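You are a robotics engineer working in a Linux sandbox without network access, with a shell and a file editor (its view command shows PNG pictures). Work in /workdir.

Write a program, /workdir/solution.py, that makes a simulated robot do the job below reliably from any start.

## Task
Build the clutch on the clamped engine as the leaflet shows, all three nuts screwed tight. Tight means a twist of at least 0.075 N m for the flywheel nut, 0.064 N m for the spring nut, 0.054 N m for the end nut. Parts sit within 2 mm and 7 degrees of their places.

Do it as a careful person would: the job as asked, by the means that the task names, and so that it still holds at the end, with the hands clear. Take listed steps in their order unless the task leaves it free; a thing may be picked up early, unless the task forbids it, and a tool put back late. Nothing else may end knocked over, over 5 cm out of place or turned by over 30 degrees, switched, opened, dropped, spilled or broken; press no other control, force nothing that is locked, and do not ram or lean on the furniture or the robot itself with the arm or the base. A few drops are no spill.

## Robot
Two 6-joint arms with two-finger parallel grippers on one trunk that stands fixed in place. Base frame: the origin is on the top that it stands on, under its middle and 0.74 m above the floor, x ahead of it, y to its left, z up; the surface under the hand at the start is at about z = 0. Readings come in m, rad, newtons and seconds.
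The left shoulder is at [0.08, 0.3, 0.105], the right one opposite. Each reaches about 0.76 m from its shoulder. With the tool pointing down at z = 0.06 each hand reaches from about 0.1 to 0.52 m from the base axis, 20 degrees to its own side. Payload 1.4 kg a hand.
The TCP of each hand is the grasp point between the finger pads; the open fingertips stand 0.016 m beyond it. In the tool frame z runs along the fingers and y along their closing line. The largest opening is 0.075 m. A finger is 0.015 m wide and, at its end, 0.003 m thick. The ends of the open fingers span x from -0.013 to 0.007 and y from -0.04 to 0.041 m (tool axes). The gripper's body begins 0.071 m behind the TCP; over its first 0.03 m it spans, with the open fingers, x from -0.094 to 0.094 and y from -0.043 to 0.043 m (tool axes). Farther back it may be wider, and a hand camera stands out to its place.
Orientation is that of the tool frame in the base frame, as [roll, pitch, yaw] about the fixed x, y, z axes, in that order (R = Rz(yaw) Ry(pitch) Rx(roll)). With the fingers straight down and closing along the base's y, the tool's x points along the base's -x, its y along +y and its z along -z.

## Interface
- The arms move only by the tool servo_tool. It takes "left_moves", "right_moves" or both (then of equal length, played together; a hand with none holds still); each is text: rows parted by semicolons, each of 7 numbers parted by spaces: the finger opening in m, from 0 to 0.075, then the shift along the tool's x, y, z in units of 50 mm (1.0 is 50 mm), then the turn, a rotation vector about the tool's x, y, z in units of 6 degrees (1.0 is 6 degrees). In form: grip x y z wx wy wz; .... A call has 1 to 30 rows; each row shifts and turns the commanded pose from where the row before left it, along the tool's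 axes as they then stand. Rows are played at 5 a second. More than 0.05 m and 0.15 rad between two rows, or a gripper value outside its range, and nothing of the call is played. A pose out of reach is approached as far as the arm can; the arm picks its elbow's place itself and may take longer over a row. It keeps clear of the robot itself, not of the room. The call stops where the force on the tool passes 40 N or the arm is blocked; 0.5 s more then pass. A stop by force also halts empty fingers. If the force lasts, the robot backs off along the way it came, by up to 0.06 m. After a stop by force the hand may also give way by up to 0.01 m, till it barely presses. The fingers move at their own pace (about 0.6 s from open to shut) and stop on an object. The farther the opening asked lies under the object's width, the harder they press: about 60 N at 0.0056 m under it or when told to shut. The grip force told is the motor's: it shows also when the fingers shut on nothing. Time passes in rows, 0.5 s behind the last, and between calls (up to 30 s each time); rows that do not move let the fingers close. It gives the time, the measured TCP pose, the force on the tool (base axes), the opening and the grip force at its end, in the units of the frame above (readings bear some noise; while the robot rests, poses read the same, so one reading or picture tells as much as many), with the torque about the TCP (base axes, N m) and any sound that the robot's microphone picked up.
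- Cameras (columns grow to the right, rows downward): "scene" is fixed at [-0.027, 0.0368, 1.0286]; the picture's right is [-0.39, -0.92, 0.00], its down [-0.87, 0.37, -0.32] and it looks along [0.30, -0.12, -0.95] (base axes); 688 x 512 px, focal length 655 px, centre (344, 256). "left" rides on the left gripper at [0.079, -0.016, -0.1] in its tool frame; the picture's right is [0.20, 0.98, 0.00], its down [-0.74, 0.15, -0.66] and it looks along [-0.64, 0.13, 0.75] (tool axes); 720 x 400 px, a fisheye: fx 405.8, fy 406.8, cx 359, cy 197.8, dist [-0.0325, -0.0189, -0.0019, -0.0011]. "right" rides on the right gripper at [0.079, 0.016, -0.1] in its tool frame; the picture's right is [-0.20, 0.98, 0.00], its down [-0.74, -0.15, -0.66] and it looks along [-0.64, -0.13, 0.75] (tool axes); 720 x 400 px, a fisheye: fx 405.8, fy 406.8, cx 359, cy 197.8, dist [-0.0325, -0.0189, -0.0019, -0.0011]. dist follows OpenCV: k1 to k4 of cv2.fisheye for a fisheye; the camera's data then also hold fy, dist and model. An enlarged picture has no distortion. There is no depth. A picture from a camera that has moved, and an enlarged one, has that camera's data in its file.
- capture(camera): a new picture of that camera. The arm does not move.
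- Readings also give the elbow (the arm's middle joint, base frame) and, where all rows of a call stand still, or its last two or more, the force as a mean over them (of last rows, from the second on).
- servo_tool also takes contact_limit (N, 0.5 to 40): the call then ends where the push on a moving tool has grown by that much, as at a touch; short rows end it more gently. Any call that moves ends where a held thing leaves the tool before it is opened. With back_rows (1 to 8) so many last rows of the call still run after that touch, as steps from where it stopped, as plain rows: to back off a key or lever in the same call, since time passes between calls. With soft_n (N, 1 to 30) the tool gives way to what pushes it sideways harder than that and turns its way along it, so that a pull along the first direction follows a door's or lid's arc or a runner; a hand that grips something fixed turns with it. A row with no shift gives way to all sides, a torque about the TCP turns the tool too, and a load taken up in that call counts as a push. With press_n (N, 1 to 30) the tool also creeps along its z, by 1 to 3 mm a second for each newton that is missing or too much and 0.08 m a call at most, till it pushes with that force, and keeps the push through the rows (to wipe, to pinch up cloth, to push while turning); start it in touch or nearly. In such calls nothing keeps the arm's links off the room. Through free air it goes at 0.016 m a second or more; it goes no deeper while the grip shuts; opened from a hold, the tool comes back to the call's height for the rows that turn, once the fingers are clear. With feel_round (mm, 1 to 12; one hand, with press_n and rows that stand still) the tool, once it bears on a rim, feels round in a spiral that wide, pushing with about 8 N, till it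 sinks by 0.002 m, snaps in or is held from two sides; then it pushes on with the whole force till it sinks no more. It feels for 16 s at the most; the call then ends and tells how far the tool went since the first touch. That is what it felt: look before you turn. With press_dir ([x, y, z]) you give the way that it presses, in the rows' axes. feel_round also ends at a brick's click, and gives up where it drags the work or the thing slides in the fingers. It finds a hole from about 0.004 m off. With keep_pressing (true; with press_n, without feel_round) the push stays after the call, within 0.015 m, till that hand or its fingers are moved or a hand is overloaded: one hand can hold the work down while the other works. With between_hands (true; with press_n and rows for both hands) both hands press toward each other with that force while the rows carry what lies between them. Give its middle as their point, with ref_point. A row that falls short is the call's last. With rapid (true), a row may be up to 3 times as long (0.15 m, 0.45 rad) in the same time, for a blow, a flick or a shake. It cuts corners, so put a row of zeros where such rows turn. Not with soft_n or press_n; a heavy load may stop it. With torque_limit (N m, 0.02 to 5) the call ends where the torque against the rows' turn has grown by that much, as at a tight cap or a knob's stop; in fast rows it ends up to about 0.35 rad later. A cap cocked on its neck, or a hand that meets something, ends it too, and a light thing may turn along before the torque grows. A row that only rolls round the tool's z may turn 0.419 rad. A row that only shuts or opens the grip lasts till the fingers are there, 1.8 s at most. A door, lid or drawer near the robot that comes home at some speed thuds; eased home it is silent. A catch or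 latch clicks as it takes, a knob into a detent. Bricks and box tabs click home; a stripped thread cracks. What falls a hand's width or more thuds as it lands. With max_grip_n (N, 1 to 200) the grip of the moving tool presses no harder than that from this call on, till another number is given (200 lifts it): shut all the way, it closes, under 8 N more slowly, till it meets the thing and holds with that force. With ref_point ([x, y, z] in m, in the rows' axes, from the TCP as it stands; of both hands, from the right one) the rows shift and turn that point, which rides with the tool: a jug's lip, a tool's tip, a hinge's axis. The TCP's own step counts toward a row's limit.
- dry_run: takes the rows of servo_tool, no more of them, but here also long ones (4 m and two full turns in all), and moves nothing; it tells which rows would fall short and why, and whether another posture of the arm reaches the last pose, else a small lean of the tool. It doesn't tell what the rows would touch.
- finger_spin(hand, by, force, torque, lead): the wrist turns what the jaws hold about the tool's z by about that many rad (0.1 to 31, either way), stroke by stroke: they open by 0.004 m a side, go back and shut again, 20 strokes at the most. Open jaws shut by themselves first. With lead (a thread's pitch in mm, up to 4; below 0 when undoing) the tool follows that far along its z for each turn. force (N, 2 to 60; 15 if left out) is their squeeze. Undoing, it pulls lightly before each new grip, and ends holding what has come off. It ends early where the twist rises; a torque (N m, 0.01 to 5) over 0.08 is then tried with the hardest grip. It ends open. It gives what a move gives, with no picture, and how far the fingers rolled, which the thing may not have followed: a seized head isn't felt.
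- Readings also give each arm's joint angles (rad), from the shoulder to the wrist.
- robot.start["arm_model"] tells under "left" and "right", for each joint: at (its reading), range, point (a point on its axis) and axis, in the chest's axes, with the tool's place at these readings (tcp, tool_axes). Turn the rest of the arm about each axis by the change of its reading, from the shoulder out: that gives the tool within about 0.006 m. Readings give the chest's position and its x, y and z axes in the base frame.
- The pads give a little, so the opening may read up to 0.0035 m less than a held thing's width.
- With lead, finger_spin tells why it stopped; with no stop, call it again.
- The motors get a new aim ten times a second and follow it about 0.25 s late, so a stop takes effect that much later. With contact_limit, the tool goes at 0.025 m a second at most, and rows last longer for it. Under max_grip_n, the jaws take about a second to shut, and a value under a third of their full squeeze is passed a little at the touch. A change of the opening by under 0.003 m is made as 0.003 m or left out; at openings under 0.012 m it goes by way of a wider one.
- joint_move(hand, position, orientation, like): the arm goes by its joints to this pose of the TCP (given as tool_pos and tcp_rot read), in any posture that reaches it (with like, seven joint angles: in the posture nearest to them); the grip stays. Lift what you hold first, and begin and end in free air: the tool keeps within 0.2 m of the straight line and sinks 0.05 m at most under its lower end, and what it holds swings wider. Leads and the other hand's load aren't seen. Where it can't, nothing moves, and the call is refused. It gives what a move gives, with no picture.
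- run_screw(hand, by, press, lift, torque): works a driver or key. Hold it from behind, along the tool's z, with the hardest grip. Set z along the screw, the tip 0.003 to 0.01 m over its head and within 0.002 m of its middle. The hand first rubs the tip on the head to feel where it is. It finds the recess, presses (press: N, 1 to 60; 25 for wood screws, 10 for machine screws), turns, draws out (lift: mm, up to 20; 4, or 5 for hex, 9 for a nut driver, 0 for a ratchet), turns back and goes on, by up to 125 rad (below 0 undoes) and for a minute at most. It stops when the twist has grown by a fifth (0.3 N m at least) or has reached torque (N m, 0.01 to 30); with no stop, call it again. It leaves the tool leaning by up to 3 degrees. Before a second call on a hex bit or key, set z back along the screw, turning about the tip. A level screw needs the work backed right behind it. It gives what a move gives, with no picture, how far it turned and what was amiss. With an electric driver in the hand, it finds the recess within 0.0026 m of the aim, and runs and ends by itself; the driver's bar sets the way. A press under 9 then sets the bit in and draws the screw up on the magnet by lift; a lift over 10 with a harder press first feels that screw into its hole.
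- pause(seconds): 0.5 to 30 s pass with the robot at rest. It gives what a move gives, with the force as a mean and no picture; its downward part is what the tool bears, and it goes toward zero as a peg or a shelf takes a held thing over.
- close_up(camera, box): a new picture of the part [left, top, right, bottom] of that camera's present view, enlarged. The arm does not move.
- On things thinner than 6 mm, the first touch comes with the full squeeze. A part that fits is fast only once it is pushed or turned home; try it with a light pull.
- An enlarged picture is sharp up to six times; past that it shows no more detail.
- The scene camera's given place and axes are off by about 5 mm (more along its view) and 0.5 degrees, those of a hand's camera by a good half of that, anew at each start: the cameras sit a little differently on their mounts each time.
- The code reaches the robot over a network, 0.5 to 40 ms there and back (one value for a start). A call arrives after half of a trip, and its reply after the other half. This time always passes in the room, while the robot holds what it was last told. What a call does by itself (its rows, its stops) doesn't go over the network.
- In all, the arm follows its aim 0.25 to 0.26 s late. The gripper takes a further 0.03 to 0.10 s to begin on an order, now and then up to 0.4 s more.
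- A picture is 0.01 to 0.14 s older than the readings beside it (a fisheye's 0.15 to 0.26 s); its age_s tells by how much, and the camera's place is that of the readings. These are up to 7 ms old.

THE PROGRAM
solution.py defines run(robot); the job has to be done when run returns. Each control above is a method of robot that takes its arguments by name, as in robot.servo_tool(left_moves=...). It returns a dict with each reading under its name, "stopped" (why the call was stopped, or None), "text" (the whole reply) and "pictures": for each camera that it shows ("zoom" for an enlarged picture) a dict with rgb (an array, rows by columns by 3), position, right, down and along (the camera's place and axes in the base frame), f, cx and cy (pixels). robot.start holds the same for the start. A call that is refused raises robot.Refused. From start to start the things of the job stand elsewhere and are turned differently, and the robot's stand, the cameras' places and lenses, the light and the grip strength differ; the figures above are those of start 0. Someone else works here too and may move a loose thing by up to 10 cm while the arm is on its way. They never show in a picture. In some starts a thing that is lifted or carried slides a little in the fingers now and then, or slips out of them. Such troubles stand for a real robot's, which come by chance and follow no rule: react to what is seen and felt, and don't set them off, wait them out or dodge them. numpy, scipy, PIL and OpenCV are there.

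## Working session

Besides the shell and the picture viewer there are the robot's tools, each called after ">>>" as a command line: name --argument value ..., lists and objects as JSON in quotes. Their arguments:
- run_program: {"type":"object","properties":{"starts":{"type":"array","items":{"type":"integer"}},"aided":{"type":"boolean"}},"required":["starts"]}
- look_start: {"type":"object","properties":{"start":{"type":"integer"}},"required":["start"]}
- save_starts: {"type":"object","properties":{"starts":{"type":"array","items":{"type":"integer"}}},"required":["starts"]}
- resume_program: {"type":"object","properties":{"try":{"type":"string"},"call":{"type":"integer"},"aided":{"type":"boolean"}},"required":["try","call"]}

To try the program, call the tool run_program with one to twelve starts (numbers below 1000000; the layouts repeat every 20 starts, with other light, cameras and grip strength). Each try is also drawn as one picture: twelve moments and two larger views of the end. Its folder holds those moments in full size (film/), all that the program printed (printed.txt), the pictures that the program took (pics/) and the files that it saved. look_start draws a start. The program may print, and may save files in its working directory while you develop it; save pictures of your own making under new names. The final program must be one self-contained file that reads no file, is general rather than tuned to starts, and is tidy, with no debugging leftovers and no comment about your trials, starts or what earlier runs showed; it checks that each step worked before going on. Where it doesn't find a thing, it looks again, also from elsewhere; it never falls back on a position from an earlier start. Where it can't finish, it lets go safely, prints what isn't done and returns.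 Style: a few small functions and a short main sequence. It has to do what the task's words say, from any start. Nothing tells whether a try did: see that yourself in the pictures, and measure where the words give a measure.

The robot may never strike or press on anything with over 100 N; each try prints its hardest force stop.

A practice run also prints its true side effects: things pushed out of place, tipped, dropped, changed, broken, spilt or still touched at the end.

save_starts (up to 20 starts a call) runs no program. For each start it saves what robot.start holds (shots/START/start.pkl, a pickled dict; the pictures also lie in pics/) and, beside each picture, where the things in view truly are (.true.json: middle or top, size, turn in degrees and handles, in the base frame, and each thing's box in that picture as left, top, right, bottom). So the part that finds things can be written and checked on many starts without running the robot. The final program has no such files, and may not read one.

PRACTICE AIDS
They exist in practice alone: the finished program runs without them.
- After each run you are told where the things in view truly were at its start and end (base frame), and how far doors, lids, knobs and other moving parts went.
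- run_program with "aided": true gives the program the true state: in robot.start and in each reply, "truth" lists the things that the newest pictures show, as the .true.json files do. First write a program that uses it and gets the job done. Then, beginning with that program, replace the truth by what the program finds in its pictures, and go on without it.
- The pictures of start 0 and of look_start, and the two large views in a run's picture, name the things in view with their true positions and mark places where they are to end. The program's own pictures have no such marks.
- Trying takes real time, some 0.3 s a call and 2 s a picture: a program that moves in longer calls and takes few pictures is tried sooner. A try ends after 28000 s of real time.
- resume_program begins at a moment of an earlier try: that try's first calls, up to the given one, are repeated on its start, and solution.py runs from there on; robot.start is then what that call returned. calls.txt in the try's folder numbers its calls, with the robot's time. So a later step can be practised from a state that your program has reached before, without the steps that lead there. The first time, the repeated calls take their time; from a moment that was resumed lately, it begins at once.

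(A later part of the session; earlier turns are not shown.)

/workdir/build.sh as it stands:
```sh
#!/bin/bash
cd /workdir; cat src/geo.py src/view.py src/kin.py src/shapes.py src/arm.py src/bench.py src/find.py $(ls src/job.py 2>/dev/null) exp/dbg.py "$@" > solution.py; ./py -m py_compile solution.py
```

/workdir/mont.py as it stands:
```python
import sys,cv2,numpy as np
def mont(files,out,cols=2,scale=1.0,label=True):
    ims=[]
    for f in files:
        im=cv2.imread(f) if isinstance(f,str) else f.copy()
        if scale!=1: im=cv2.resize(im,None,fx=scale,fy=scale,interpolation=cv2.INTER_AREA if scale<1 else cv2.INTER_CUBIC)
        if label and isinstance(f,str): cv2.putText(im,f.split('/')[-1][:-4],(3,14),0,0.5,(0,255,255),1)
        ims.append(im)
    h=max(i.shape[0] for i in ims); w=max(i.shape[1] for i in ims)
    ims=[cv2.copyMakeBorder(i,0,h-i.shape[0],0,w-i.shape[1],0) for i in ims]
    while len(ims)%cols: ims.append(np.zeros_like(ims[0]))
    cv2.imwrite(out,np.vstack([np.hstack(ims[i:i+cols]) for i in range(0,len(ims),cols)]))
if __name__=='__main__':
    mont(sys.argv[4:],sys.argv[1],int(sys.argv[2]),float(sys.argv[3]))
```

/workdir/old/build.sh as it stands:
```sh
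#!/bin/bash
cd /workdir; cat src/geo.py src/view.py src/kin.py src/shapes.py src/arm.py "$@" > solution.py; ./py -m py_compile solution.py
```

```bash
cd /workdir; cat src/bench.py src/find.py
```

```text
# ---------------------------------------------------------------- the bench: its frame has the engine's shaft for z axis

ROOM = np.eye(4)
ENGINE_BODY = [column(ROOM, 15, 0, 56), column(ROOM, 12, 0, 84), block(ROOM, [-16, -30, 0], [-2, 30, 58]),
               block(ROOM, [0, -17, 0], [41, 17, 55]), block(ROOM, [40, -24, 0], [72, 24, 62]),
               block(ROOM, [8, -17, 0], [28, 17, 78])]
ENGINE = ENGINE_BODY + [column(ROOM, 3, 0, TIP), block(ROOM, [-40, -58, 0], [62, 58, 6])]
ENGINE_EXTENT = np.array([[0, 0, TIP], [62, 60, 0], [-40, -60, 0], [62, -60, 0], [-40, 60, 0]]) * MM
TILES = [(x, 0, x + 250, 250) for x in (0, 235, 470)]


def slab(height):
    return block(ROOM, [-2000, -2000, -500], [2000, 2000, height])


def lattice(xs, ys, z=0.0):
    return np.stack([*np.meshgrid(xs, ys, indexing='ij'), np.full((len(xs), len(ys)), z)], -1)


CELL = 2 * MM
GROUND = lattice(np.arange(-0.3, 0.32, CELL), np.arange(-0.42, 0.42, CELL))
TRAY, LEAFLET, ENGINE_PLATE = np.array([[78, 55], [60, 213], [51, 58]]) * MM
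MAT_COLOUR = np.array([-0.17, -0.13])


def within(T, half, points):
    """Whether the points lie over the rectangle with these half sizes about pose T."""
    return np.all(np.abs(apply(inverse(T), points)[..., :2]) < half, -1)


def footprint(ground, half):
    """The pose and score of the rectangle with these half sizes that best marks off a thing from the mat."""
    steps = np.arange(-125, 126) * CELL
    best = 0.0, ROOM
    for yaw in np.arange(-45, 46, 1.5) * DEG:
        beyond = (np.abs(lattice(steps, steps) @ turn(EZ * yaw))[..., :2] - half).max(-1)
        kernel = np.float32(-np.sign(beyond) * (np.abs(beyond) < 10 * MM))
        score = cv2.filter2D(ground, -1, kernel / np.abs(kernel).sum(), borderType=cv2.BORDER_CONSTANT)
        if score.max() > best[0]:
            best = score.max(), upright(GROUND.reshape(-1, 3)[score.argmax()], yaw)
    return best[::-1]


class Bench:
    """What is known of the bench: its bounds, the trays, and where the parts lie or sit."""

    def __init__(self, arm):
        self.arm = arm
        self.leaflet, self.sides, self.bare, self.cast = None, None, None, np.zeros(3)
        self.trays, self.loose, self.built, self.misses = [], {}, {}, {part: [] for part in PARTS}
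        self.views, self.lookouts = [], []

    def fixtures(self):
        """The engine, the leaflet, the wall, the things left of the mat, the robot's trunk and its other arm."""
        base = self.arm.base
        wall, left = self.sides or (apply(base, [0.3, -0.41, 0])[1], 0.5)
        foot, half = (pose(EX * 0.13), 900) if self.leaflet is None else (self.leaflet @ pose(-EX * LEAFLET[0]), 220)
        return ENGINE + [block(foot @ pose(R=turn(EY * 0.45)), [-3, -half, -100], [500, half, 500]),
                         block(pose(EY * wall), [-900, -500, -100], [900, 0, 900]),
                         block(pose(EY * left), [-900, 0, -100], [900, 500, 60]), column(base, 46, 0, 90),
                         column(base, 26, 0, 900), block(base, [-50, 245, 0], [500, 400, 450])]

    def obstacles(self, but=None):
        """Everything except one part. Tops that parts rest on count a little low, since fingertips may touch them."""
        things = [*self.fixtures(), slab(-2), *(block(T, [-78, -55, 0], [78, 55, 7]) for T in self.trays)]
        own = self.loose.get(but, ROOM)[:3, 3]
        things += [column(pose(peg), 6, -17, 7) for peg in self.pegs() if np.linalg.norm(peg - own) > 10 * MM]
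        return things + [thing for part, T in {**self.loose, **self.built}.items() if part is not but for thing in part.obstacles(T)]

    def covers(self, but=None):
        """What may hide a part from the camera."""
        return [(engine_shape(), ROOM), *((part.outline, T) for part, T in {**self.loose, **self.built}.items() if part is not but)]

    def pegs(self):
        places = lattice([-0.05, 0, 0.05], [-0.0265, 0.0265], 0.017).reshape(-1, 3)
        return np.reshape([apply(T, places) for T in self.trays], (-1, 3))

    def support(self, points):
        """The height of the mat, the tray or the engine's plate under the points."""
        tops = [9 * MM * within(T, TRAY, points) for T in self.trays]
        return np.max([8 * MM * within(pose(EX * 11 * MM), ENGINE_PLATE, points), *tops], 0)

    def in_work_area(self, points):
        base = self.arm.base
        x, y, _ = np.moveaxis(apply(inverse(base), points), -1, 0)
        free = clearance([*self.fixtures(), block(base, [0, -400, 0], [105, -200, 100])], points[..., None, :] + 10 * MM * EZ, 0)
        return (x > 0.03) & (np.abs(np.hypot(x - 0.06, y + 0.3) - 0.4) < 0.28) & (free > 0)

    def chart(self):
        """Find the trays, the leaflet and the sides of the mat from where the pictures show bare mat."""
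        seen = [(view.shows(view.project(GROUND)), view.read(view.colours, GROUND)[..., :2]) for view in self.views]
        hues = np.concatenate([hue[shown] for shown, hue in seen])
        mat = np.median(hues[(hues.max(1) < -0.04) & (hues.min(1) > -0.35)], 0)
        bare = np.any([shown & (np.linalg.norm(hue - mat, axis=-1) < 0.08) for shown, hue in seen], 0)
        ground = np.float32(np.any([shown for shown, _ in seen], 0) - 2.0 * bare)
        ground[within(pose(EX * 11 * MM), ENGINE_PLATE + 4 * MM, GROUND)] = 0
        self.bare, self.cast, self.trays = bare, np.r_[mat - MAT_COLOUR, 0], []
        across = GROUND[0, bare[np.abs(GROUND[:, 0, 0] - 0.025) < 0.075].mean(0) > 0.15, 1]
        self.sides = across.min() + 5 * MM, across.max()
        leaflet, score = footprint(ground * (GROUND[..., 0] > 0.1), LEAFLET)
        self.leaflet = leaflet if score > 0.25 else None
        for _ in range(2):
            tray, score = footprint(ground, TRAY)
            if score > 0.4:
                ground[within(tray, TRAY + 4 * MM, GROUND)] = 0
                self.trays.append(self.measure_tray(tray))
        note('chart', self.cast, self.sides, untwist(leaflet) / U6, *(untwist(T) / U6 for T in self.trays))  #dbg

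    def measure_tray(self, guess):
        shape, doubt = tray_shape(), np.r_[5 * MM, 5 * MM, 2 * MM, 0.01, 0.01, 0.03]
        views = sorted(self.views, key=lambda view: -visible_edges(view, shape, guess)[2] * view.scale(guess[:3, 3]))
        fits = [fit_pose(view, shape, guess, doubt, 14 * MM) for view in views[:3]]
        x, y, yaw = np.median([[*T[:2, 3], heading(T)] for T, quality in fits if quality > 0.6] or [[*guess[:2, 3], heading(guess)]], 0)
        return upright([x, y, 0], yaw)

    def see_hand(self, covers=(), slack=1.0):
        """The hand's pose as a picture of the engine tells it (None if it doesn't), and that picture."""
        arm, covers = self.arm, [*covers, *((part.shape, T) for part, T in self.built.items())]
        shape = engine_shape(max([NOSE] + [(T[2, 3] + part.height) / MM for part, T in self.built.items()]))
        view, doubt = arm.look(ENGINE_EXTENT, 0.01), arm.doubt() * slack
        reach = 2 * np.linalg.norm(doubt[:3]) + 0.2 * np.linalg.norm(doubt[3:])
        U, quality = fit_pose(view, shape, ROOM, doubt, reach, covers, arm.pose)
        U, quality = fit_pose(view, shape, U, doubt, 0, covers, arm.pose)
        note('  engine', round(quality, 2), untwist(inverse(arm.pose) @ inverse(U) @ arm.pose) / U6)  #dbg
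        view.pose, view.covers = inverse(U) @ view.pose, [(view.covers[0][0], inverse(U) @ arm.pose)]
        return (inverse(U) @ arm.pose if quality > 0.65 else None), view

    def fix(self, covers=(), learn=False):
        """Correct the hand's pose by a picture of the engine; returns whether that worked."""
        arm = self.arm
        seen, _ = self.see_hand(covers, 1.5)
        if seen is not None:
            if learn:
                arm.learn(seen)
            arm.correction = seen @ inverse(arm.modelled(arm.q))
        return seen is not None

    def spot_engine(self):
        """Look for the engine's magenta cylinder; if it is there, put the bench's frame on its shaft."""
        arm, view = self.arm, self.arm.picture()
        red, green, blue = np.moveaxis(view.tones(), -1, 0)
        magenta = cv2.morphologyEx(np.uint8(np.minimum(red, blue) > green + 0.25), cv2.MORPH_OPEN, np.ones((5, 5)))
        _, _, boxes, middles = cv2.connectedComponentsWithStats(magenta)
        for blob in np.argsort(-boxes[1:, 4])[:2] + 1:
            cylinder = view.at_height(middles[blob], 0.045) * [1, 1, 0]
            close = arm.look(cylinder + 0.05 * EZ, 0.13)
            guesses = [upright(cylinder, yaw) @ pose(-56 * MM * EX) for yaw in np.arange(0, 360, 10) * DEG]
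            order = np.argsort([-score for score, _ in best_shifts(close, engine_shape(), guesses, 0.03)])
            doubt = np.r_[[0.01] * 3, [0.05] * 3]
            fits = [fit_pose(close, engine_shape(), guesses[i], doubt, 0.03, pivot=pose(0.04 * EZ)) for i in order[:4]]
            U, quality = max((fit_pose(close, engine_shape(), U, doubt, pivot=pose(0.04 * EZ)) for U, _ in fits), key=lambda f: f[1])
            note('spot engine', cylinder, [round(f[1], 2) for f in fits], quality, untwist(U) / U6); keep(close, 'engine')  #dbg
            if quality > 0.65:
                seen, read = inverse(U) @ arm.pose, arm.pose
                arm.stand = turn_level(seen @ inverse(read), read[:3, 3]) @ arm.stand
                arm.learn(seen)
                return True
        return False

    def find_engine(self):
        arm = self.arm
        known = arm.find_mount()
        arm.glide(leaning_hand([arm.pose[0, 3] - 0.01, arm.pose[1, 3], 0.195], 0, 22 * DEG))
        for x, y, yaw in ((0.23, -0.27, 35), (0.3, -0.15, 30), (0.25, -0.3, 0), (0.27, -0.05, 60)):
            arm.travel(leaning_hand([x, y, 0.195], yaw * DEG, 15 * DEG), [slab(160)], 10 * MM)
            known = known or arm.find_mount()
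            if known and self.spot_engine():
                return
        raise Trouble('the engine was not found')

    def outward(self, point):
        """The heading from the shoulder to a point."""
        out = point - apply(self.arm.base, self.arm.chain.points[0])
        return np.arctan2(out[1], out[0])

    def circle_engine(self):
        """Learn the arm's errors from views of the engine from three sides."""
        arm, out, learnt = self.arm, self.outward(np.zeros(3)), 0
        for yaw, lean, z in ((0, 0.25, 0.175), (1.2, 0.05, 0.15), (0, 0.45, 0.14), (-1.2, 0.05, 0.15)):
            H = leaning_hand(turn(EZ * (out + yaw)) @ [-0.075, 0, z], out + yaw, lean)
            try:
                arm.travel(H, self.fixtures() + [slab(65)], 25 * MM)
            except Trouble:
                continue
            seen, view = self.see_hand()
            if seen is not None:
                arm.learn(seen)
                self.views.append(view)
                learnt += 1
        if learnt < 2:
            raise Trouble('the engine could not be measured')

    def list_lookouts(self):
        """Hand poses over the bench, each with how well it shows every patch of the work area."""
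        arm, obstacles = self.arm, self.fixtures() + [slab(65)]
        patches = apply(arm.base, lattice(np.arange(0.07, 0.53, 0.025), np.arange(-0.5, 0.22, 0.025), 0.008)).reshape(-1, 3)
        patches = patches[clearance(self.fixtures(), patches[:, None] + 0.005 * EZ, 0) > 0]
        for place in apply(arm.base, lattice(np.arange(0.17, 0.47, 0.07), np.arange(-0.36, 0.15, 0.08))).reshape(-1, 3):
            for yaw in self.outward(place) + np.arange(-120, 121, 30) * DEG:
                for z, lean in ((0.195, 15), (0.165, 6), (0.135, 0), (0.165, 15)):
                    H = leaning_hand([*place[:2], z], yaw, lean * DEG)
                    q = arm.posture(H)
                    if arm.chain.slack(q) < 0.06 or arm.gaps(q, obstacles, 0.013)[0] < 0.025:
                        continue
                    arm.lens.pose = H @ arm.mount
                    sight, pixels = arm.lens.pose[:3, 3] - patches, arm.lens.project(patches)
                    shown = arm.lens.shows(pixels, 25) & (pixels[:, 1] < np.where(abs(pixels[:, 0] - 360) > 100, 225, 140))
                    rays = patches[shown, None] + sight[shown, None] / sight[shown, None, 2:] * np.linspace(0.005, 0.08, 8)[:, None]
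                    shown[shown] = clearance(ENGINE_BODY, rays, 0) > 5 * MM
                    self.lookouts.append((H, shown * np.clip(4 * unit(sight)[:, 2] - 2, 0, 1)))
                    break
        self.unseen = np.ones(len(patches))

    def look_round(self):
        """Take pictures from the lookout that shows most of what has been seen least."""
        arm = self.arm
        arm.grip(0.013)
        while self.lookouts:
            H, shown = self.lookouts.pop(int(np.argmax([shown @ self.unseen for _, shown in self.lookouts])))
            try:
                arm.travel(H, self.fixtures() + [slab(65)], 20 * MM)
            except Trouble:
                continue
            self.unseen *= 1 - 0.9 * shown
            note('lookout', H[:3, 3], round(heading(H) / DEG), 'unseen', self.unseen.mean().round(3), (self.unseen > 0.5).sum())  #dbg
            views = [arm.picture(box) for box in TILES]
            self.views += views
            return views
        raise Trouble('there is nowhere left to look from')


# ---------------------------------------------------------------- finding the parts

RESTING = np.r_[4 * MM, 4 * MM, 0.7 * MM, 0.02, 0.02, 0.1]
STANDING = np.r_[3 * MM, 3 * MM, 1.5 * MM, 0.01, 0.01, 0.1]
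PROPPED = np.r_[4 * MM, 4 * MM, 3 * MM, 0.15, 0.15, 0.15]


def likeness(colours, part):
    """How well colours, freed of the camera's cast, agree with the part's."""
    off = (colours - part.colour) / np.r_[[0.06 + 0.3 * np.linalg.norm(part.colour[:2])] * 2, 0.4]
    return np.exp(-0.5 * (off ** 2).sum(-1))


def stances(part, kind):
    """Poses in which a part may rest on the origin: 'standing', 'leaning' on an edge, 'lying' or 'inverted'."""
    if kind == 'standing':
        return [ROOM]
    tilt, step = {'leaning': (17, 45), 'lying': (94, 15), 'inverted': (180, 360)}[kind]
    tipped = pose(R=turn(EY * tilt * DEG)) @ pose(-EZ * part.height / 2)
    rise = -min(apply(tipped, [radius * MM, 0, z * MM])[2] for radius, top in part.body for z in (0, top))
    return [upright(EZ * rise, yaw * DEG) @ tipped for yaw in range(0, 360, step)]


def by_score(view, part, shape, guesses, reach, covers, grain=None):
    """The guesses, each moved to where the picture suits the shape best, in the order of their scores."""
    found = sorted(zip(best_shifts(view, shape, guesses, reach, covers, grain), guesses), key=lambda f: -f[0][0])
    return [pose(view.at_height(view.project(part.middle(T)) + shift, part.middle(T)[2]) - part.middle(T)) @ T
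            for (_, shift), T in found]


def match(view, part, guesses, search, covers, doubt, most=3):
    """The best fit of a part in a picture and its quality; the guesses may be `search` off and turned about its axis."""
    fits, pivot = [], pose(EZ * part.height / 2)
    for T in by_score(view, part, part.outline, guesses, search, covers)[:most]:
        turns = [T @ upright(0, yaw) for yaw in np.linspace(0, part.period, 18 if part.period else 1, endpoint=False)]
        for U in by_score(view, part, part.shape, turns, 2 * MM, covers, 0.4 * MM)[:2]:
            fits.append(fit_pose(view, part.shape, U, doubt, 0, covers, pivot))
    return fit_pose(view, part.shape, max(fits, key=lambda fit: fit[1])[0], doubt, 0, covers, pivot)


def patches(bench, part, view):
    """A picture, a quarter the size, of how much a patch of the part's colour and size stands out."""
    like = np.float32(likeness(view.colours - bench.cast, part))
    size = part.radius * view.scale(view.at_height(view.centre, 0.01)) / 4
    return cv2.GaussianBlur(like, (0, 0), 0.55 * size) - cv2.GaussianBlur(like, (0, 0), 1.5 * size)


def sightings(bench, part, views):
    """The points of support where the views agree on a patch like the part, each after a weight."""
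    points = GROUND[::2, ::2] + EZ * bench.support(GROUND[::2, ::2])[..., None]
    total, count = np.zeros((2, *points.shape[:2]))
    for view in views:
        if view.ground is None:
            view.ground = (unit(view.pose[:3, 3] - points)[..., 2] > 0.45) & bench.in_work_area(points)
            view.ground[view.ground] = view.sees(points[view.ground] + 6 * MM * EZ, [(engine_shape(), ROOM)])
        total[view.ground] += view.read(patches(bench, part, view), points[view.ground] + EZ * min(part.height / 2, part.radius))
        count += view.ground
    score = total / (count + 0.5)
    peaks = (score == cv2.dilate(score, np.ones((7, 7)))) & (score > 0.02)
    found = sorted(zip(score[peaks], points[peaks]), key=lambda peak: -peak[0])[:14]
    return [(weight, point) for weight, point in found if all(np.linalg.norm((point - peg)[:2]) > 11 * MM for peg in bench.pegs())]


def colour_of(bench, view, part, T):
    """The likeness of the colours inside a part's outline."""
    points = [[*corner, z * part.height] for r in (0.4, 0.65, 0.85) for corner in hexagon(r * part.radius) for z in (0.3, 0.8)]
    return np.percentile(likeness(view.read(view.colours, apply(T, points)) - bench.cast, part), 75)


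def search(bench, part, views, kinds):
    """The pose of a part that the views show convincingly in one of these kinds of stance, or None."""
    others = [(other, T) for other, T in bench.loose.items() if other is not part]
    taken = [(other.middle(T), other.radius + 4 * MM) for other, T in others] + [(p, 12 * MM) for p in bench.misses[part]]
    rests, covers = [T for kind in kinds for T in stances(part, kind)], bench.covers(part)
    reach, rough = max(part.radius, 7 * MM), []
    for weight, point in sightings(bench, part, views) + [(0, peg) for peg in bench.pegs() if kinds == ['standing']]:
        if all(np.linalg.norm((point - place)[:2]) > radius for place, radius in taken):
            guesses, middle = [pose(point) @ T for T in rests], part.middle(pose(point) @ rests[0])
            near = [view for view in views if view.shows(view.project(middle), 20) and view.sees(middle[None], covers)[0]]
            for view in sorted(near, key=lambda view: -unit(view.pose[:3, 3] - middle)[2])[:3]:
                T = by_score(view, part, part.outline, guesses[::2], reach, (), 1.2 * MM)[0]
                score, colour = best_shifts(view, part.outline, [T], 0, covers, 1.2 * MM)[0][0], colour_of(bench, view, part, T)
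                rough.append((score * (0.1 + weight + colour) ** 0.3 + (weight or 0.4 * colour), view, guesses))
    best = 0.72, None
    for score, view, guesses in sorted(rough, key=lambda r: -r[0])[:14]:
        T, quality = match(view, part, guesses, reach, covers, RESTING if kinds == ['standing'] else PROPPED)
        quality *= min(1, visible_edges(view, part.outline, T, covers, 100)[2] / 0.6, colour_of(bench, view, part, T) / 0.3)
        note('   search', part.name, round(score, 2), round(quality, 2), part.middle(T) / MM)  #dbg
        if quality > best[0] and all(np.linalg.norm((part.middle(T) - place)[:2]) > radius for place, radius in taken):
            best = quality, T
        if best[0] > 0.8:
            break
    return best[1]


def search_stances(bench, part, views, unusual):
    usual = [['lying'], ['standing']] if part is FLYWHEEL_NUT else [['standing'], ['leaning']]
    for kinds in usual + ([['lying']] if unusual and part is not FLYWHEEL_NUT else []):
        T = search(bench, part, views, kinds)
        if T is not None:
            bench.loose[part] = T
            note('found', part.name, kinds, part.middle(T) / MM, versus(part, T))  #dbg
            return True
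    return False


def survey(bench):
    """Find the engine, learn the arm's errors on it, and find the things round it."""
    bench.find_engine()
    bench.circle_engine()
    bench.list_lookouts()
    while np.mean(bench.unseen > 0.5) > 0.03 and len(bench.views) < 30:
        bench.look_round()
    bench.chart()
    for part in sorted(PARTS, key=lambda part: -np.linalg.norm(part.colour[:2]) - part.radius * 10):
        search_stances(bench, part, bench.views, False)


def locate(bench, part):
    """Look round until a part that is not where it was thought to be is found."""
    views = []
    for _ in range(14):
        views += bench.look_round()
        if search_stances(bench, part, views[-9:], True):
            return
    raise Trouble(f'the {part.name} was not found')


def inspect(bench, part, reach):
    """Measure a loose part again from close by; it is forgotten if the picture does not show it."""
    T, covers = bench.loose.pop(part), bench.covers(part)
    view, middle = bench.arm.look(apply(T, [[0, 0, 0], EZ * part.height]), part.radius + reach + 2 * MM), part.middle(T)
    yaws = (0, -15, 15, 180, 165, 195) if T[2, 2] < 0.5 and reach > 4 * MM else (0,)
    guesses = [upright(middle, yaw * DEG) @ pose(-middle) @ T for yaw in yaws]
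    U, quality = match(view, part, guesses, reach, covers, STANDING if T[2, 2] > np.cos(4 * DEG) else PROPPED)
    note('  inspect', round(quality, 2), round(colour_of(bench, view, part, U), 2), untwist(inverse(T) @ U) / U6, versus(part, U)); keep(view, 'inspect', name=part.name, fit=U, quality=quality)  #dbg
    if quality < 0.62 or colour_of(bench, view, part, U) < 0.15:
        raise Trouble(f'the {part.name} is not where it was')
    bench.loose[part] = U
    return U
```

```bash
cd /workdir; cat src/job.py; cat exp/dbg.py exp/j1.py
```

```text
# ---------------------------------------------------------------- planning grips

Grip = namedtuple('Grip', 'cost hand opening way')
OVER_TIP = (TIP + 7) * MM


def hand_at(point, yaw, lean, deep=0.0):
    """A hand pose with the fingertips `deep` beyond a point."""
    return leaning_hand(point, yaw, lean) @ pose([-2 * MM * np.clip(lean / 0.3, -1, 1), 0, deep - FINGERTIP])


def rest_height(part):
    """Where a part's foot comes to rest when it is put on the shaft."""
    return part.seat + THREAD * (part in TIGHT)


def strain(arm, poses, obstacles, opening, slack, gap):
    """A cost for going through hand poses, infinite if one leaves less slack in the joints or less gap than given."""
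    postures = [arm.posture(poses[0])]
    while len(postures) < len(poses) and arm.chain.slack(postures[-1]) >= slack:
        postures.append(arm.posture(poses[len(postures)], postures[-1]))
    least = min(arm.chain.slack(q) for q in postures)
    if least < slack:
        return np.inf
    room = arm.gaps(postures, obstacles, opening).min()
    return np.inf if room < gap else 0.2 * abs(postures[0][5]) + 4 * max(0.25 - least, 0) + 100 * max(gap + 3 * MM - room, 0)


def best_seat(bench, part, hand, slack):
    """The cost and the part's yaw of the best way down the shaft for a hand pose in the part's frame."""
    yaws = np.arange(0, 2 * np.pi - 0.01, part.period if part in KEYS else 15 * DEG)
    yaws += heading(bench.built[KEYS[part]]) if part in KEYS else bench.outward(np.zeros(3)) - heading(hand @ pose(R=DOWN))
    obstacles = bench.obstacles(part)
    return min((strain(bench.arm, [upright(EZ * z, yaw) @ hand for z in (OVER_TIP, rest_height(part) + 3 * MM)],
                       obstacles, part.girth + 12 * MM, slack, -1 * MM), yaw) for yaw in yaws)


def ways_to_grip(part, T):
    """Yield a cost, a hand pose in the part's frame and the width there, for a part at pose T."""
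    if T[2, 2] > 0.7:
        for lean in np.array([0, 10, 20, 30, 40, -15, -30]) * DEG:
            for yaw in np.arange(0, 360, 15) * DEG:
                for higher in (0, 2 * MM) if part.height > 6 * MM else (0,):
                    yield 2 * abs(lean) + 150 * higher, hand_at(EZ * (part.tips + higher), yaw, lean), part.girth
    else:
        z = 0.56 * part.height
        across = 2 * MM * next(radius for radius, top in part.body if top * MM > z)
        for quarter in range(4):
            point, width = (part.middle(T), part.height) if quarter % 2 else (apply(T, EZ * z), across)
            for lean in np.array([0, 10, -10, 20, -20, 28, -28, -32, 36, 40, 44]) * DEG:
                hand = hand_at(point, np.arctan2(T[1, 2], T[0, 2]) + quarter * np.pi / 2, lean, 2 * MM)
                yield abs(lean) + 3 * (quarter % 2), inverse(T) @ hand, width


def approach(bench, part, T, hand, width, obstacles):
    """The best way to bring the open fingers round a part, as a grip; its cost is infinite if there is none."""
    arm, H, best = bench.arm, T @ hand, Grip(np.inf, hand, 0, EZ)
    if arm.chain.slack(arm.posture(H)) < 0.06:
        return best
    on_peg = T[2, 3] > 13 * MM and T[2, 2] > 0.99
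    for rank, way in enumerate([EZ * max(0.035, 0.055 - T[2, 3]), EZ * 0.025] + [-0.04 * H[:3, 2]] * (not on_peg)):
        sight = np.linspace(part.middle(T), (pose(way) @ H @ arm.mount)[:3, 3], 20)[2:]
        hidden = 3 * (clearance(ENGINE_BODY, sight, 0) < 4 * MM)
        for spare in np.array([16, 10, 6]) * MM:
            cost = strain(arm, [pose(way * s) @ H for s in (0, 0.3, 0.65, 1)], obstacles, width + spare, 0.06, 1.5 * MM)
            if cost < np.inf:
                best = min(best, Grip(cost + hidden + 0.3 * rank + 60 * (16 * MM - spare), hand, width + spare, way), key=lambda g: g.cost)
            if best.cost < 0.6:
                return best
    return best


def best_grip(bench, part, T, after):
    """The cheapest grip on a part at pose T, or None; `after` gives the cost of going on from a hand pose on it."""
    obstacles, best = bench.obstacles(part), Grip(np.inf, None, 0, EZ)
    for cost, hand, width in sorted(ways_to_grip(part, T), key=lambda way: way[0]):
        if cost < best.cost:
            grip = approach(bench, part, T, hand, width, obstacles)
            if cost + grip.cost < best.cost:
                best = min(best, grip._replace(cost=cost + grip.cost + after(hand)), key=lambda g: g.cost)
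    return best if best.cost < np.inf else None


def direct_grip(bench, part, T):
    """A grip with which a part can go straight on the shaft, or None."""
    known = {}

    def after(hand):
        key = tuple(np.round(hand[2] if part not in KEYS else hand.ravel(), 4))
        if key not in known:
            known[key] = best_seat(bench, part, hand, 0.1)[0]
        return known[key]

    return best_grip(bench, part, T, after) if T[2, 2] > 0.7 else None


def tilt_left(hand):
    """How far, about the closing line, a part stays tilted when a hand with this pose on it sets it on the mat."""
    if abs(hand[2, 1]) > 0.5:
        return np.pi / 2
    lean = np.arctan2(-hand[2, 0], -hand[2, 2])
    return lean - np.clip(lean, -35 * DEG, 47 * DEG)


def standing_grip(bench, part, T):
    """A grip with which a part can be stood on the mat, or None."""
    return best_grip(bench, part, T, lambda hand: 8 * abs(tilt_left(hand)) if abs(tilt_left(hand)) < 20 * DEG else np.inf)


def free_spots(bench):
    """Points of the mat with room round them, the handiest first."""
    points = GROUND[::7, ::7][bench.bare[::7, ::7] & bench.in_work_area(GROUND[::7, ::7])]
    room = clearance([thing for thing in bench.obstacles() if thing[2][0] < 1], points[:, None] + 4 * MM * EZ, 0)
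    radius = np.linalg.norm((points - apply(bench.arm.base, bench.arm.chain.points[0]))[:, :2], axis=1)
    spots = []
    for i in np.argsort(0.15 * np.abs(radius - 0.3) - np.minimum(room, 0.07)):
        if room[i] > 0.03 and all(np.linalg.norm(points[i] - spot) > 0.04 for spot in spots):
            spots.append(points[i])
    return spots[:8]


def best_lay(bench, part):
    """A pose on the mat for the part in hand from which the job can go on, standing if the grip allows."""
    arm, hand = bench.arm, inverse(bench.arm.held)
    tilt = tilt_left(hand)
    stands = abs(tilt) < 24 * DEG
    R = turn(hand[:3, 1] * tilt) if stands else turn_onto(unit(arm.held[:3, 2]), unit((DOWN @ arm.held[:3, 2]) * [1, 1, 0]) @ DOWN)
    if not stands:
        R = DOWN @ R @ arm.held[:3, :3]
    middle = pose(R=R) @ pose(-EZ * part.height / 2)
    lay = pose(EZ * (1.5 * MM - part.balls(middle)[:, 2].min())) @ middle
    obstacles, fallback = bench.obstacles(), None
    for spot in free_spots(bench):
        lays = [upright(spot, yaw) @ lay for yaw in np.arange(0, 360, 15) * DEG]
        costs = [strain(arm, [pose(EZ * z) @ T @ hand for z in (0, 0.03)], obstacles, arm.width + 16 * MM, 0.08, 1 * MM) for T in lays]
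        for i in [i for i in np.argsort(costs) if costs[i] < np.inf]:
            fallback = lays[i] if fallback is None else fallback
            if direct_grip(bench, part, upright(spot, heading(lays[i]))) if stands else standing_grip(bench, part, lays[i]):
                return lays[i]
    if fallback is None:
        raise Trouble(f'there is no room to set the {part.name} down')
    return fallback


# ---------------------------------------------------------------- taking and setting down

def travel(bench, T):
    bench.arm.correction = np.eye(4)
    bench.arm.travel(T, bench.obstacles() + [slab(30)])


def plan_grip(bench, part):
    T = bench.loose[part]
    grip = direct_grip(bench, part, T) or standing_grip(bench, part, T) or best_grip(bench, part, T, lambda hand: 0)
    if grip is None:
        raise Trouble(f'there is no way to grip the {part.name}')
    note(part.name, 'grip', round(grip.cost, 2), 'lean', round(angle_between((T @ grip.hand)[:3, 2], -EZ) / DEG), 'open', grip.opening, grip.way)  #dbg
    return grip


def look_in_hand(arm):
    """Measure how the part sits between the fingers."""
    part, guess = arm.part, arm.pose @ arm.held
    view = arm.look(apply(guess, [[0, 0, 0], EZ * part.height]), part.radius + 7 * MM)
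    doubt = np.r_[[1.5 * MM] * 3, 0.04, 0.04, 0.1]
    T, quality = match(view, part, [guess], 3 * MM, (), doubt)
    if quality < 0.72:
        tips = [arm.pose @ pose(EZ * 0.012, turn(EY * tip * DEG)) @ pose(-EZ * 0.012) @ arm.held for tip in range(-40, 41, 10)]
        T, quality = max((T, quality), match(view, part, tips, 8 * MM, (), 3 * doubt), key=lambda fit: fit[1])
    note('  held', round(quality, 2), untwist(inverse(guess) @ T) / U6, 'y', round(part.middle(inverse(arm.pose) @ T)[1] / MM, 2), arm.width, versus(part, T)); keep(view, 'held', name=part.name, fit=T, quality=quality, hand=arm.pose)  #dbg
    if quality < 0.55:
        raise Trouble(f'the {part.name} is not seen in the fingers')
    held, middle = inverse(arm.pose) @ T, part.middle(inverse(arm.pose) @ T)
    square = turn_onto(held[:3, 2], held[:3, 2] * [1, 0, 1]) if abs(held[1, 2]) < 0.15 else np.eye(3)
    arm.held = pose(middle, square) @ pose(-middle) @ held


def close_on(arm, part, T):
    """Shut the fingers on a part at pose T."""
    arm.grip(0, max_grip_n=15 if part is SPRING else 25)
    arm.grip(0)
    arm.part, arm.held = part, inverse(arm.pose) @ T


def pick(bench, part):
    """Take a loose part, after looking at it from close by."""
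    arm, grip = bench.arm, None
    for _ in range(4):
        planned, grip = bench.loose[part], plan_grip(bench, part)
        arm.grip(grip.opening)
        travel(bench, pose(grip.way) @ planned @ grip.hand)
        if np.hypot(*planned[:2, 3]) < 0.09:
            bench.fix()
        T = inspect(bench, part, 9 * MM)
        T = T @ upright(0, -np.round(heading(inverse(planned) @ T) / (part.period or 1e-6)) * (part.period or 1e-6))
        change = untwist(inverse(planned) @ T)
        if np.linalg.norm(change[:3]) < 7 * MM and np.linalg.norm(change[3:5]) < 6 * DEG and abs(change[5]) < 8 * DEG:
            break
    hand = inverse(T) @ pose(part.middle(T) - part.middle(planned)) @ planned @ grip.hand if T[2, 2] < 0.7 else grip.hand
    near = pose(unit(grip.way) * max(8 * MM, min(part.height - part.tips, 12 * MM))) @ T @ hand
    arm.glide(pose(grip.way) @ T @ hand)
    if arm.glide(near, step=6 * MM, contact_limit=12):
        raise Trouble(f'something is in the way to the {part.name}')
    arm.nudge(near)
    U = inspect(bench, part, 3 * MM)
    H = pose(part.middle(U) - part.middle(T)) @ T @ hand
    arm.glide(H, step=4 * MM)
    arm.settle(H, 0.8 * MM)
    note('  at', untwist(inverse(H) @ arm.pose) / U6, arm.force)  #dbg
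    close_on(arm, part, bench.loose.pop(part))
    arm.glide(pose(grip.way) @ arm.pose, step=6 * MM)
    look_in_hand(arm)


def open_up(arm, spare):
    arm.part, arm.command = None, arm.reading
    arm.grip(arm.width + spare)


def set_down(bench):
    """Set the part in hand on a free spot of the mat."""
    arm, part = bench.arm, bench.arm.part
    T = best_lay(bench, part)
    note('lay', part.middle(T) / MM, 'tilt', round(np.arccos(T[2, 2]) / DEG))  #dbg
    H = T @ inverse(arm.held)
    travel(bench, pose(EZ * 0.03) @ H)
    arm.glide(pose(EZ * 4 * MM) @ H, step=6 * MM, contact_limit=10)
    arm.nudge(pose(EZ * 3 * MM) @ H)
    arm.glide(pose(-EZ * 4 * MM) @ H, step=2 * MM, rest=2)
    note('  down', untwist(inverse(T) @ arm.pose @ arm.held) / U6, arm.force)  #dbg
    open_up(arm, 16 * MM)
    arm.glide(pose(EZ * 0.03) @ arm.pose, step=6 * MM)
    bench.loose[part] = upright([*T[:2, 3], 0], heading(T)) if T[2, 2] > 0.7 else T
    inspect(bench, part, 12 * MM)


# ---------------------------------------------------------------- building on the shaft

def line_up(bench, S):
    """Bring the part in hand to pose S on the shaft's axis, by pictures of it and of the engine."""
    arm = bench.arm
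    arm.nudge(S @ inverse(arm.held))
    look_in_hand(arm)
    for k in range(4):
        if not bench.fix([(arm.part.outline, arm.pose @ arm.held)], learn=k == 0):
            raise Trouble('the engine is not seen')
        off = (arm.pose @ arm.held)[:2, 3] - S[:2, 3]
        note('  off', untwist(inverse(S) @ arm.pose @ arm.held) / U6, versus(arm.part, arm.pose @ arm.held))  #dbg
        if np.linalg.norm(off) < 0.45 * MM:
            return
        arm.settle(S @ inverse(arm.held), 0.4 * MM)


def press_down(arm, S, z, spare):
    """Lower the part in hand along the axis of S to the height z, wiggling it if it catches."""
    def aim(height, side=(0, 0), yaw=0.0):
        return upright([*S[:2, 3] + side, height], heading(S) + yaw) @ inverse(arm.held)

    def height():
        return (arm.pose @ arm.held)[2, 3]

    arm.glide(aim(z - spare), step=3 * MM, contact_limit=10)
    for size in (0.5, 1.0):
        note('  pressed', round(z / MM, 1), round(height() / MM, 1), arm.force, versus(arm.part, arm.pose @ arm.held))  #dbg
        if height() < z + 2.5 * MM:
            return True
        turns = np.arange(24) * np.pi / 4
        poses = [aim(height() - 5 * MM, 3.5 * MM * size * np.array([np.cos(a), np.sin(a)]) * np.sin(a / 6), 0.16 * size * np.sin(0.67 * a))
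                 for a in turns]
        arm.play([arm.chain.forward(arm.posture(T, arm.q)) for T in poses])
        arm.glide(aim(z - spare), step=3 * MM, contact_limit=10)
    note('  pressed finally', round(z / MM, 1), round(height() / MM, 1), arm.force)  #dbg
    return height() < z + 2.5 * MM


def put_on_shaft(bench, yaw):
    """Thread the part in hand on the shaft and take it down to its place."""
    arm, part = bench.arm, bench.arm.part
    travel(bench, upright(EZ * OVER_TIP, yaw) @ inverse(arm.held))
    edges = [TIP * MM] + [part.meets] * (part.meets > 0)
    for edge, end in zip(edges, [part.meets + 3 * MM] * (part.meets > 0) + [rest_height(part)]):
        for side in np.array([0, 1, -1, 2, -2]) * MM:
            S = upright(side * unit(arm.pose[:3, 0] * [1, 1, 0]) + EZ * (edge + 3.5 * MM), yaw)
            arm.glide(S @ inverse(arm.held), step=4 * MM)
            line_up(bench, S)
            first = max(edge - 6 * MM, end)
            if press_down(arm, S, first, 2 * MM) and (first == end or press_down(arm, upright(0, yaw), end, 2 * MM)):
                break
        else:
            break
    open_up(arm, 12 * MM)
    bench.built[part] = upright(EZ * rest_height(part), yaw)


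def measure_on_shaft(bench, part):
    """Find how high a part sits on the shaft, and how it is turned; returns whether it is seen there."""
    arm, T = bench.arm, bench.built[part]
    bench.fix()
    view, covers = arm.look([T[:3, 3], T[:3, 3] + EZ * (part.height + 8 * MM)], part.radius + 4 * MM), bench.covers(part)[1:]
    guesses = [pose(EZ * rise * MM) @ T for rise in (-3, 0, 3, 6, 9, 12)]
    U, quality = match(view, part, guesses, 2 * MM, covers, np.r_[0.7 * MM, 0.7 * MM, 2 * MM, 0.02, 0.02, 0.1])
    eye, ray = view.pose[:3, 3], part.middle(U) - view.pose[:3, 3]
    middle = eye - ray * (eye[:2] @ ray[:2]) / (ray[:2] @ ray[:2])
    bench.built[part] = upright(EZ * (middle[2] - part.height / 2), heading(U))
    note('  on shaft', round(quality, 2), untwist(U) / U6, 'z', round(bench.built[part][2, 3] / MM, 1), versus(part, bench.built[part])); keep(view, 'seat', name=part.name, fit=U, quality=quality)  #dbg
    return quality > 0.5 and np.hypot(*middle[:2]) < 2 * MM


def sweep(arm, start, end, **options):
    """Turn the hand round the shaft; start and end give the fingertips' height, the yaw and the lean."""
    q, path = arm.q, []
    for z, yaw, lean in np.linspace(start, end, int(np.abs(np.subtract(end, start)) @ [15, 8, 8]) + 2)[1:]:
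        q = arm.posture(hand_at(EZ * z, yaw, lean), q)
        path.append(arm.chain.forward(q))
    return arm.play(path, **options)


def round_shaft(bench):
    """The fingertips' height, the yaw and the lean of the hand at the shaft."""
    H, out = bench.arm.pose, bench.outward(np.zeros(3))
    return apply(H, EZ * FINGERTIP)[2], out + wrap(heading(H @ pose(R=DOWN)) - out), np.arcsin(-H[2, 0])


def tighten(bench, part):
    """Screw a nut down, stroke by stroke, until the twist has risen well over what is asked."""
    arm, out, span = bench.arm, bench.outward(np.zeros(3)), 1.7
    lean = 0.1 if part is END_NUT else 0.0
    force = TIGHT[part] * 2.6 / (0.45 * part.girth)
    z, tight = bench.built[part][2, 3], 0
    arm.grip(part.girth + 20 * MM)
    for stroke in range(30):
        start = z + part.tips + 1 * MM, out + span, lean
        sweep(arm, round_shaft(bench), start)
        arm.grip(part.girth + 10 * MM)
        arm.nudge(hand_at(EZ * start[0], *start[1:]))
        if stroke == 0:
            bench.fix(learn=True)
            arm.correction = np.eye(4)
            arm.nudge(hand_at(EZ * start[0], *start[1:]))
        arm.grip(0, max_grip_n=force)
        arm.grip(0)
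        width, z = arm.width, max(z - PITCH * span / np.pi, part.seat)
        stop = sweep(arm, start, (z + part.tips + 1 * MM, out - span, lean), torque_limit=1.5 * TIGHT[part])
        note('  stroke', stroke, stop, width, arm.reply['right_finger_force'], 'yaw', round((round_shaft(bench)[1] - out) / DEG, 1), 'tz', arm.reply['right_torque'][2], 'lag', round((arm.q[5] - arm.chain.solve(arm.command, arm.q)[5]) / DEG, 2), truth_of(part), truth_of(FLYWHEEL))  #dbg
        open_up(arm, 10 * MM)
        tight = tight + 1 if stop else 0
        if tight >= 2:
            break
    sweep(arm, round_shaft(bench), (z + part.tips + 1 * MM, out, lean))
    bench.built[part] = upright(EZ * z)
    measure_on_shaft(bench, part)


def leave_shaft(bench):
    """Open the fingers wide and rise over the shaft's tip."""
    arm = bench.arm
    arm.grip(0.055)
    z, yaw, lean = round_shaft(bench)
    H = pose(EZ * max(OVER_TIP + 3 * MM - z, 0)) @ arm.pose
    if arm.chain.slack(arm.posture(H, arm.q)) > 0:
        arm.glide(H, step=10 * MM)
    else:
        sweep(arm, (z, yaw, lean), (OVER_TIP + 3 * MM, bench.outward(np.zeros(3)), 0.3))


def install(bench, part):
    arm = bench.arm
    for _ in range(8):
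        if part not in bench.loose:
            locate(bench, part)
        pick(bench, part)
        cost, yaw = best_seat(bench, part, inverse(arm.held), 0.03)
        if cost == np.inf or tilt_left(inverse(arm.held)):
            set_down(bench)
            continue
        put_on_shaft(bench, yaw)
        measure_on_shaft(bench, part)
        if part in TIGHT:
            tighten(bench, part)
        if part is FLYWHEEL_NUT:
            measure_on_shaft(bench, FLYWHEEL)
        leave_shaft(bench)
        return
import pickle, time
np.set_printoptions(precision=2,suppress=True,linewidth=200)
LOG=[None]; NP=[0]; U6=np.r_[[MM]*3,[DEG]*3]; ROBOT=[None]; T0=time.time()
def note(*a):
    if LOG[0] is None: LOG[0]=open('log.txt','w')
    r=ROBOT[0]; print(f'[{r.n} {r.t:.0f}]' if r else '',*[round(float(x),3) if isinstance(x,float) else x for x in a],file=LOG[0],flush=True)
def pack(v):
    d=dict(jpg=cv2.imencode('.jpg',v.rgb[:,:,::-1],[1,97,cv2.IMWRITE_JPEG_SAMPLING_FACTOR,cv2.IMWRITE_JPEG_SAMPLING_FACTOR_444])[1],position=v.pose[:3,3],right=v.pose[:3,0],down=v.pose[:3,1],along=v.pose[:3,2],f=v.focal[0],fy=v.focal[1],cx=v.centre[0],cy=v.centre[1],covers=[((c.half-0.4)*2*MM,T) for c,T in v.covers])
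    if v.dist is not None: d.update(dist=v.dist,model='fisheye')
    return d
def unpack(d):
    v=View(dict(d,rgb=cv2.imdecode(d['jpg'],1)[:,:,::-1].copy())); v.covers=[(Fingers(w),T) for w,T in d['covers']]; v.meta=d; return v
def keep(v,what,**meta):
    NP[0]+=1; pickle.dump(dict(pack(v),what=what,**meta),open(f'pic{NP[0]:03d}.pkl','wb')); return v
class Count:
    def __init__(s,r,n=0): s._r=r; s.n=n; s.t=0; s.start=r.start; s.Refused=r.Refused; s.truth={}; s.see(r.start); ROBOT[0]=s
    def see(s,rep):
        s.t=rep.get('t',s.t)
        for x in rep.get('truth',[]) or []: s.truth[x['name']]=x
    def __getattr__(s,k):
        f=getattr(s._r,k)
        def g(**kw):
            s.n+=1; rep=f(**kw); s.see(rep); return rep
        return g
ORIGIN=[None]
def set_origin(arm):
    e=apply(inverse(arm.base),np.zeros(3)); ORIGIN[0]=np.array([.3355+.05*round((e[0]-.3355)/.05),-.131+.05*round((e[1]+.131)/.05),0])
def truth_of(part):
    t=ROBOT[0].truth.get(part.name) if ROBOT[0] else None
    return '' if t is None else f"<z{t['foot_top_z'][0]*1000:.0f} y{t['yaw']:.0f} t{t['tilt']}>"
def versus(part,T):
    t=ROBOT[0].truth.get(part.name) if ROBOT[0] else None
    if t is None or ORIGIN[0] is None: return ''
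    e=(part.middle(T)+ORIGIN[0]-t['centre'])/MM
    return f"<err {e[0]:.1f} {e[1]:.1f} {e[2]:.1f} yaw {wrap(heading(T)-t['yaw']*DEG,part.period)/DEG if part.period else 0:.0f} z{t['foot_top_z'][0]*1000:.0f} t{t['tilt']}>"
def save_state(b,tag):
    r=ROBOT[0]; nm=lambda d:{p.name:v for p,v in d.items()}
    A={k:v for k,v in b.arm.__dict__.items() if k not in('robot','chain','lens','part')}
    B={k:v for k,v in b.__dict__.items() if k not in('arm','views','loose','built','misses')}
    pickle.dump((A,b.arm.part and b.arm.part.name,B,nm(b.loose),nm(b.built),nm(b.misses),r.n,r.truth,NP[0],r.start,ORIGIN[0]),open(f'state_{tag}.pkl','wb')); note('STATE',tag,'call',r.n,'real',round(time.time()-T0),'cpu',round(time.process_time()))
def load_state(robot,path):
    A,held,B,loose,built,misses,n,tr,NP[0],first,ORIGIN[0]=pickle.load(open(path,'rb')); N={p.name:p for p in PARTS}; un=lambda d:{N[k]:v for k,v in d.items()}
    r=Count(robot,n); r.start=first; r.truth={**tr,**r.truth}; arm=Arm(r,'right'); arm.__dict__.update(A); arm.part=N.get(held)
    b=Bench(arm); b.__dict__.update(B); b.loose,b.built,b.misses=un(loose),un(built),un(misses); return b
def run(robot):
    robot=Count(robot); arm=Arm(robot,'right'); arm.take(robot.pause(seconds=0.5)); arm.command=arm.reading
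    b=Bench(arm); _c=b.circle_engine
    def ce(): _c(); set_origin(arm)
    b.circle_engine=ce; survey(b); del b.circle_engine; save_state(b,'00')
    for i,part in enumerate(PARTS):
        install(b,part); save_state(b,f'{i+1:02d}')
```

```bash
cd /workdir; cat /tmp/p.py; cat dev.py; cat /tmp/f.py
```

```text
from dev import *
VERB[0]=False
for run in sys.argv[1:]:
    b,C,T=survey(run); b.arm.part=None; b.chart()
    for p in sorted(PARTS, key=lambda part: -np.linalg.norm(part.colour[:2]) - part.radius * 10): search_stances(b,p,b.views,False)
    VERB[0]=True; print(run)
    for p in PARTS:
        t=time.time()
        try:
            g=plan_grip(b,p); P=b.loose.pop(p); ok=best_seat(b,p,g.hand,0.03)[0]<np.inf and not tilt_left(g.hand)
            if not ok:
                b.arm.part,b.arm.held,b.arm.width=p,inverse(g.hand),p.girth; L=best_lay(b,p); print('   lay',p.middle(L)*1000,np.arccos(L[2,2])/DEG,'hand lean',angle_between((L@g.hand)[:3,2],-EZ)/DEG,tilt_left(g.hand)/DEG); b.arm.part=None
        except Trouble as e: print('TROUBLE',e); b.loose.pop(p)
        b.built[p]=upright(EZ*p.seat,0.7); print('      t',round(time.time()-t,1))
    VERB[0]=False
import pickle,glob,json,sys,time,os
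for _f in ['src/geo','src/view','src/kin','src/shapes','src/arm','src/bench','src/find','src/job','exp/dbg']:
    if os.path.exists(f'/workdir/{_f}.py'): exec(compile(open(f'/workdir/{_f}.py').read(),f'/workdir/{_f}.py','exec'))
from mont import mont
def note(*a): 
    if VERB[0]: print(*[round(float(x),3) if isinstance(x,float) else x for x in a])
VERB=[True]
def keep(v,*a,**k): return v
def loadpic(path): return unpack(pickle.load(open(path,'rb')))
def overlay(view,items,scale=1,covers=(),im=None):
    if im is None:
        im=(255*(view.rgb[:,:,::-1]/255.)**0.75).astype(np.uint8)
        if scale!=1: im=cv2.resize(im,None,fx=scale,fy=scale,interpolation=cv2.INTER_CUBIC)
    for k,(shape,T) in enumerate(items):
        P,t,_=visible_edges(view,shape,T,covers)
        for u in view.project(apply(T,P)):
            u=(u+0.5)*scale-0.5
            cv2.circle(im,tuple(int(round(x*16)) for x in u),14,[(0,255,255),(0,0,255),(255,0,255),(0,255,0)][k%4],-1,cv2.LINE_AA,4)
    return im
def start(s): return pickle.load(open(f'/workdir/shots/{s}/start.pkl','rb'))
def truth(s):
    d={}
    for c in ['scene','right','left']:
        for t in json.load(open(f'/workdir/shots/{s%20}/pics/000_{c}.true.json'))['things']: d[t['name']]=t
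    return d
_EX={0:.3355,1:.3355,2:.3355,3:.2855,4:.3355,5:.2855,6:.2855,7:.2855,8:.3355,9:.3355,10:.2855,11:.3355,12:.2855,13:.3355,14:.3355,15:.3355,16:.3355,17:.2855,18:.2855,19:.2855}
_EY={0:-.131,1:-.131,2:-.131,3:-.181,4:-.131,5:-.081,6:-.181,7:-.081,8:-.081,9:-.231,10:-.081,11:-.131,12:-.181,13:-.131,14:-.131,15:-.131,16:-.181,17:-.131,18:-.081,19:-.081}
def engine_at(s): return np.array([_EX[s%20],_EY[s%20],0])
NAMED={p.name:p for p in PARTS}
def survey(path):
    path=sorted(glob.glob(f'/workdir/runs/{path}*'))[0]; d=pickle.load(open(path+'/survey.pkl','rb')); s=int(path.split('start')[-1])
    class R: start=d['start']
    A=Arm(R,'right'); A.__dict__.update(d['arm']); b=Bench(A); b.views=[unpack(v) for v in d['views']]
    return b,{p:np.array(d['truth'][p.name]['centre'])-engine_at(s) for p in PARTS if p.name in d['truth']},d['truth']
def pics(run):
    d=sorted(glob.glob(f'/workdir/runs/{run}*'))[0]; return {int(f[-7:-4]):f for f in sorted(glob.glob(d+'/pic[0-9]*.pkl'))}
def show(run,ids,out='v/a.png',size=360,cols=4,fit=True):
    F=pics(run); ims=[]
    for i in ids:
        v=loadpic(F[i]); m=v.meta; items=[]
        if fit and m.get('fit') is not None: items=[(NAMED[m['name']].shape,m['fit'])]
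        im=overlay(v,items); im=cv2.resize(im,(size,size*im.shape[0]//im.shape[1]),interpolation=cv2.INTER_AREA)
        cv2.putText(im,f"{i} {m.get('name','')[-12:]} {m.get('what','')} {m.get('quality',0):.2f}",(3,14),0,0.5,(0,255,255),1); ims.append(im)
    mont(ims,out,cols)
from dev import *
VERB[0]=False
for run in sys.argv[1:]:
    b,C,T=survey(run); t=time.time(); b.chart(); out=[]
    for p in [SHOE,SPRING_NUT,END_NUT,COLLET,FLYWHEEL,SPRING,PLATE,LARGE_PINION,SMALL_PINION,BELL,FLYWHEEL_NUT]:
        U=search(b,p,b.views,['lying'] if p is FLYWHEEL_NUT else ['standing']); k=''
        if U is None: U=search(b,p,b.views,['leaning']); k='L'
        if U is not None: b.loose[p]=U
        out.append(p.name[-5:]+k+':'+('--' if U is None else f'{np.linalg.norm((p.middle(U)-C[p])[:2])*1000:.0f}/{(p.middle(U)-C[p])[2]*1000:.0f}'))
    print(run,*out,round(time.time()-t))
```

```bash
cd /workdir; ./build.sh exp/j1.py && wc -l solution.py
```

```text
1716 solution.py
```

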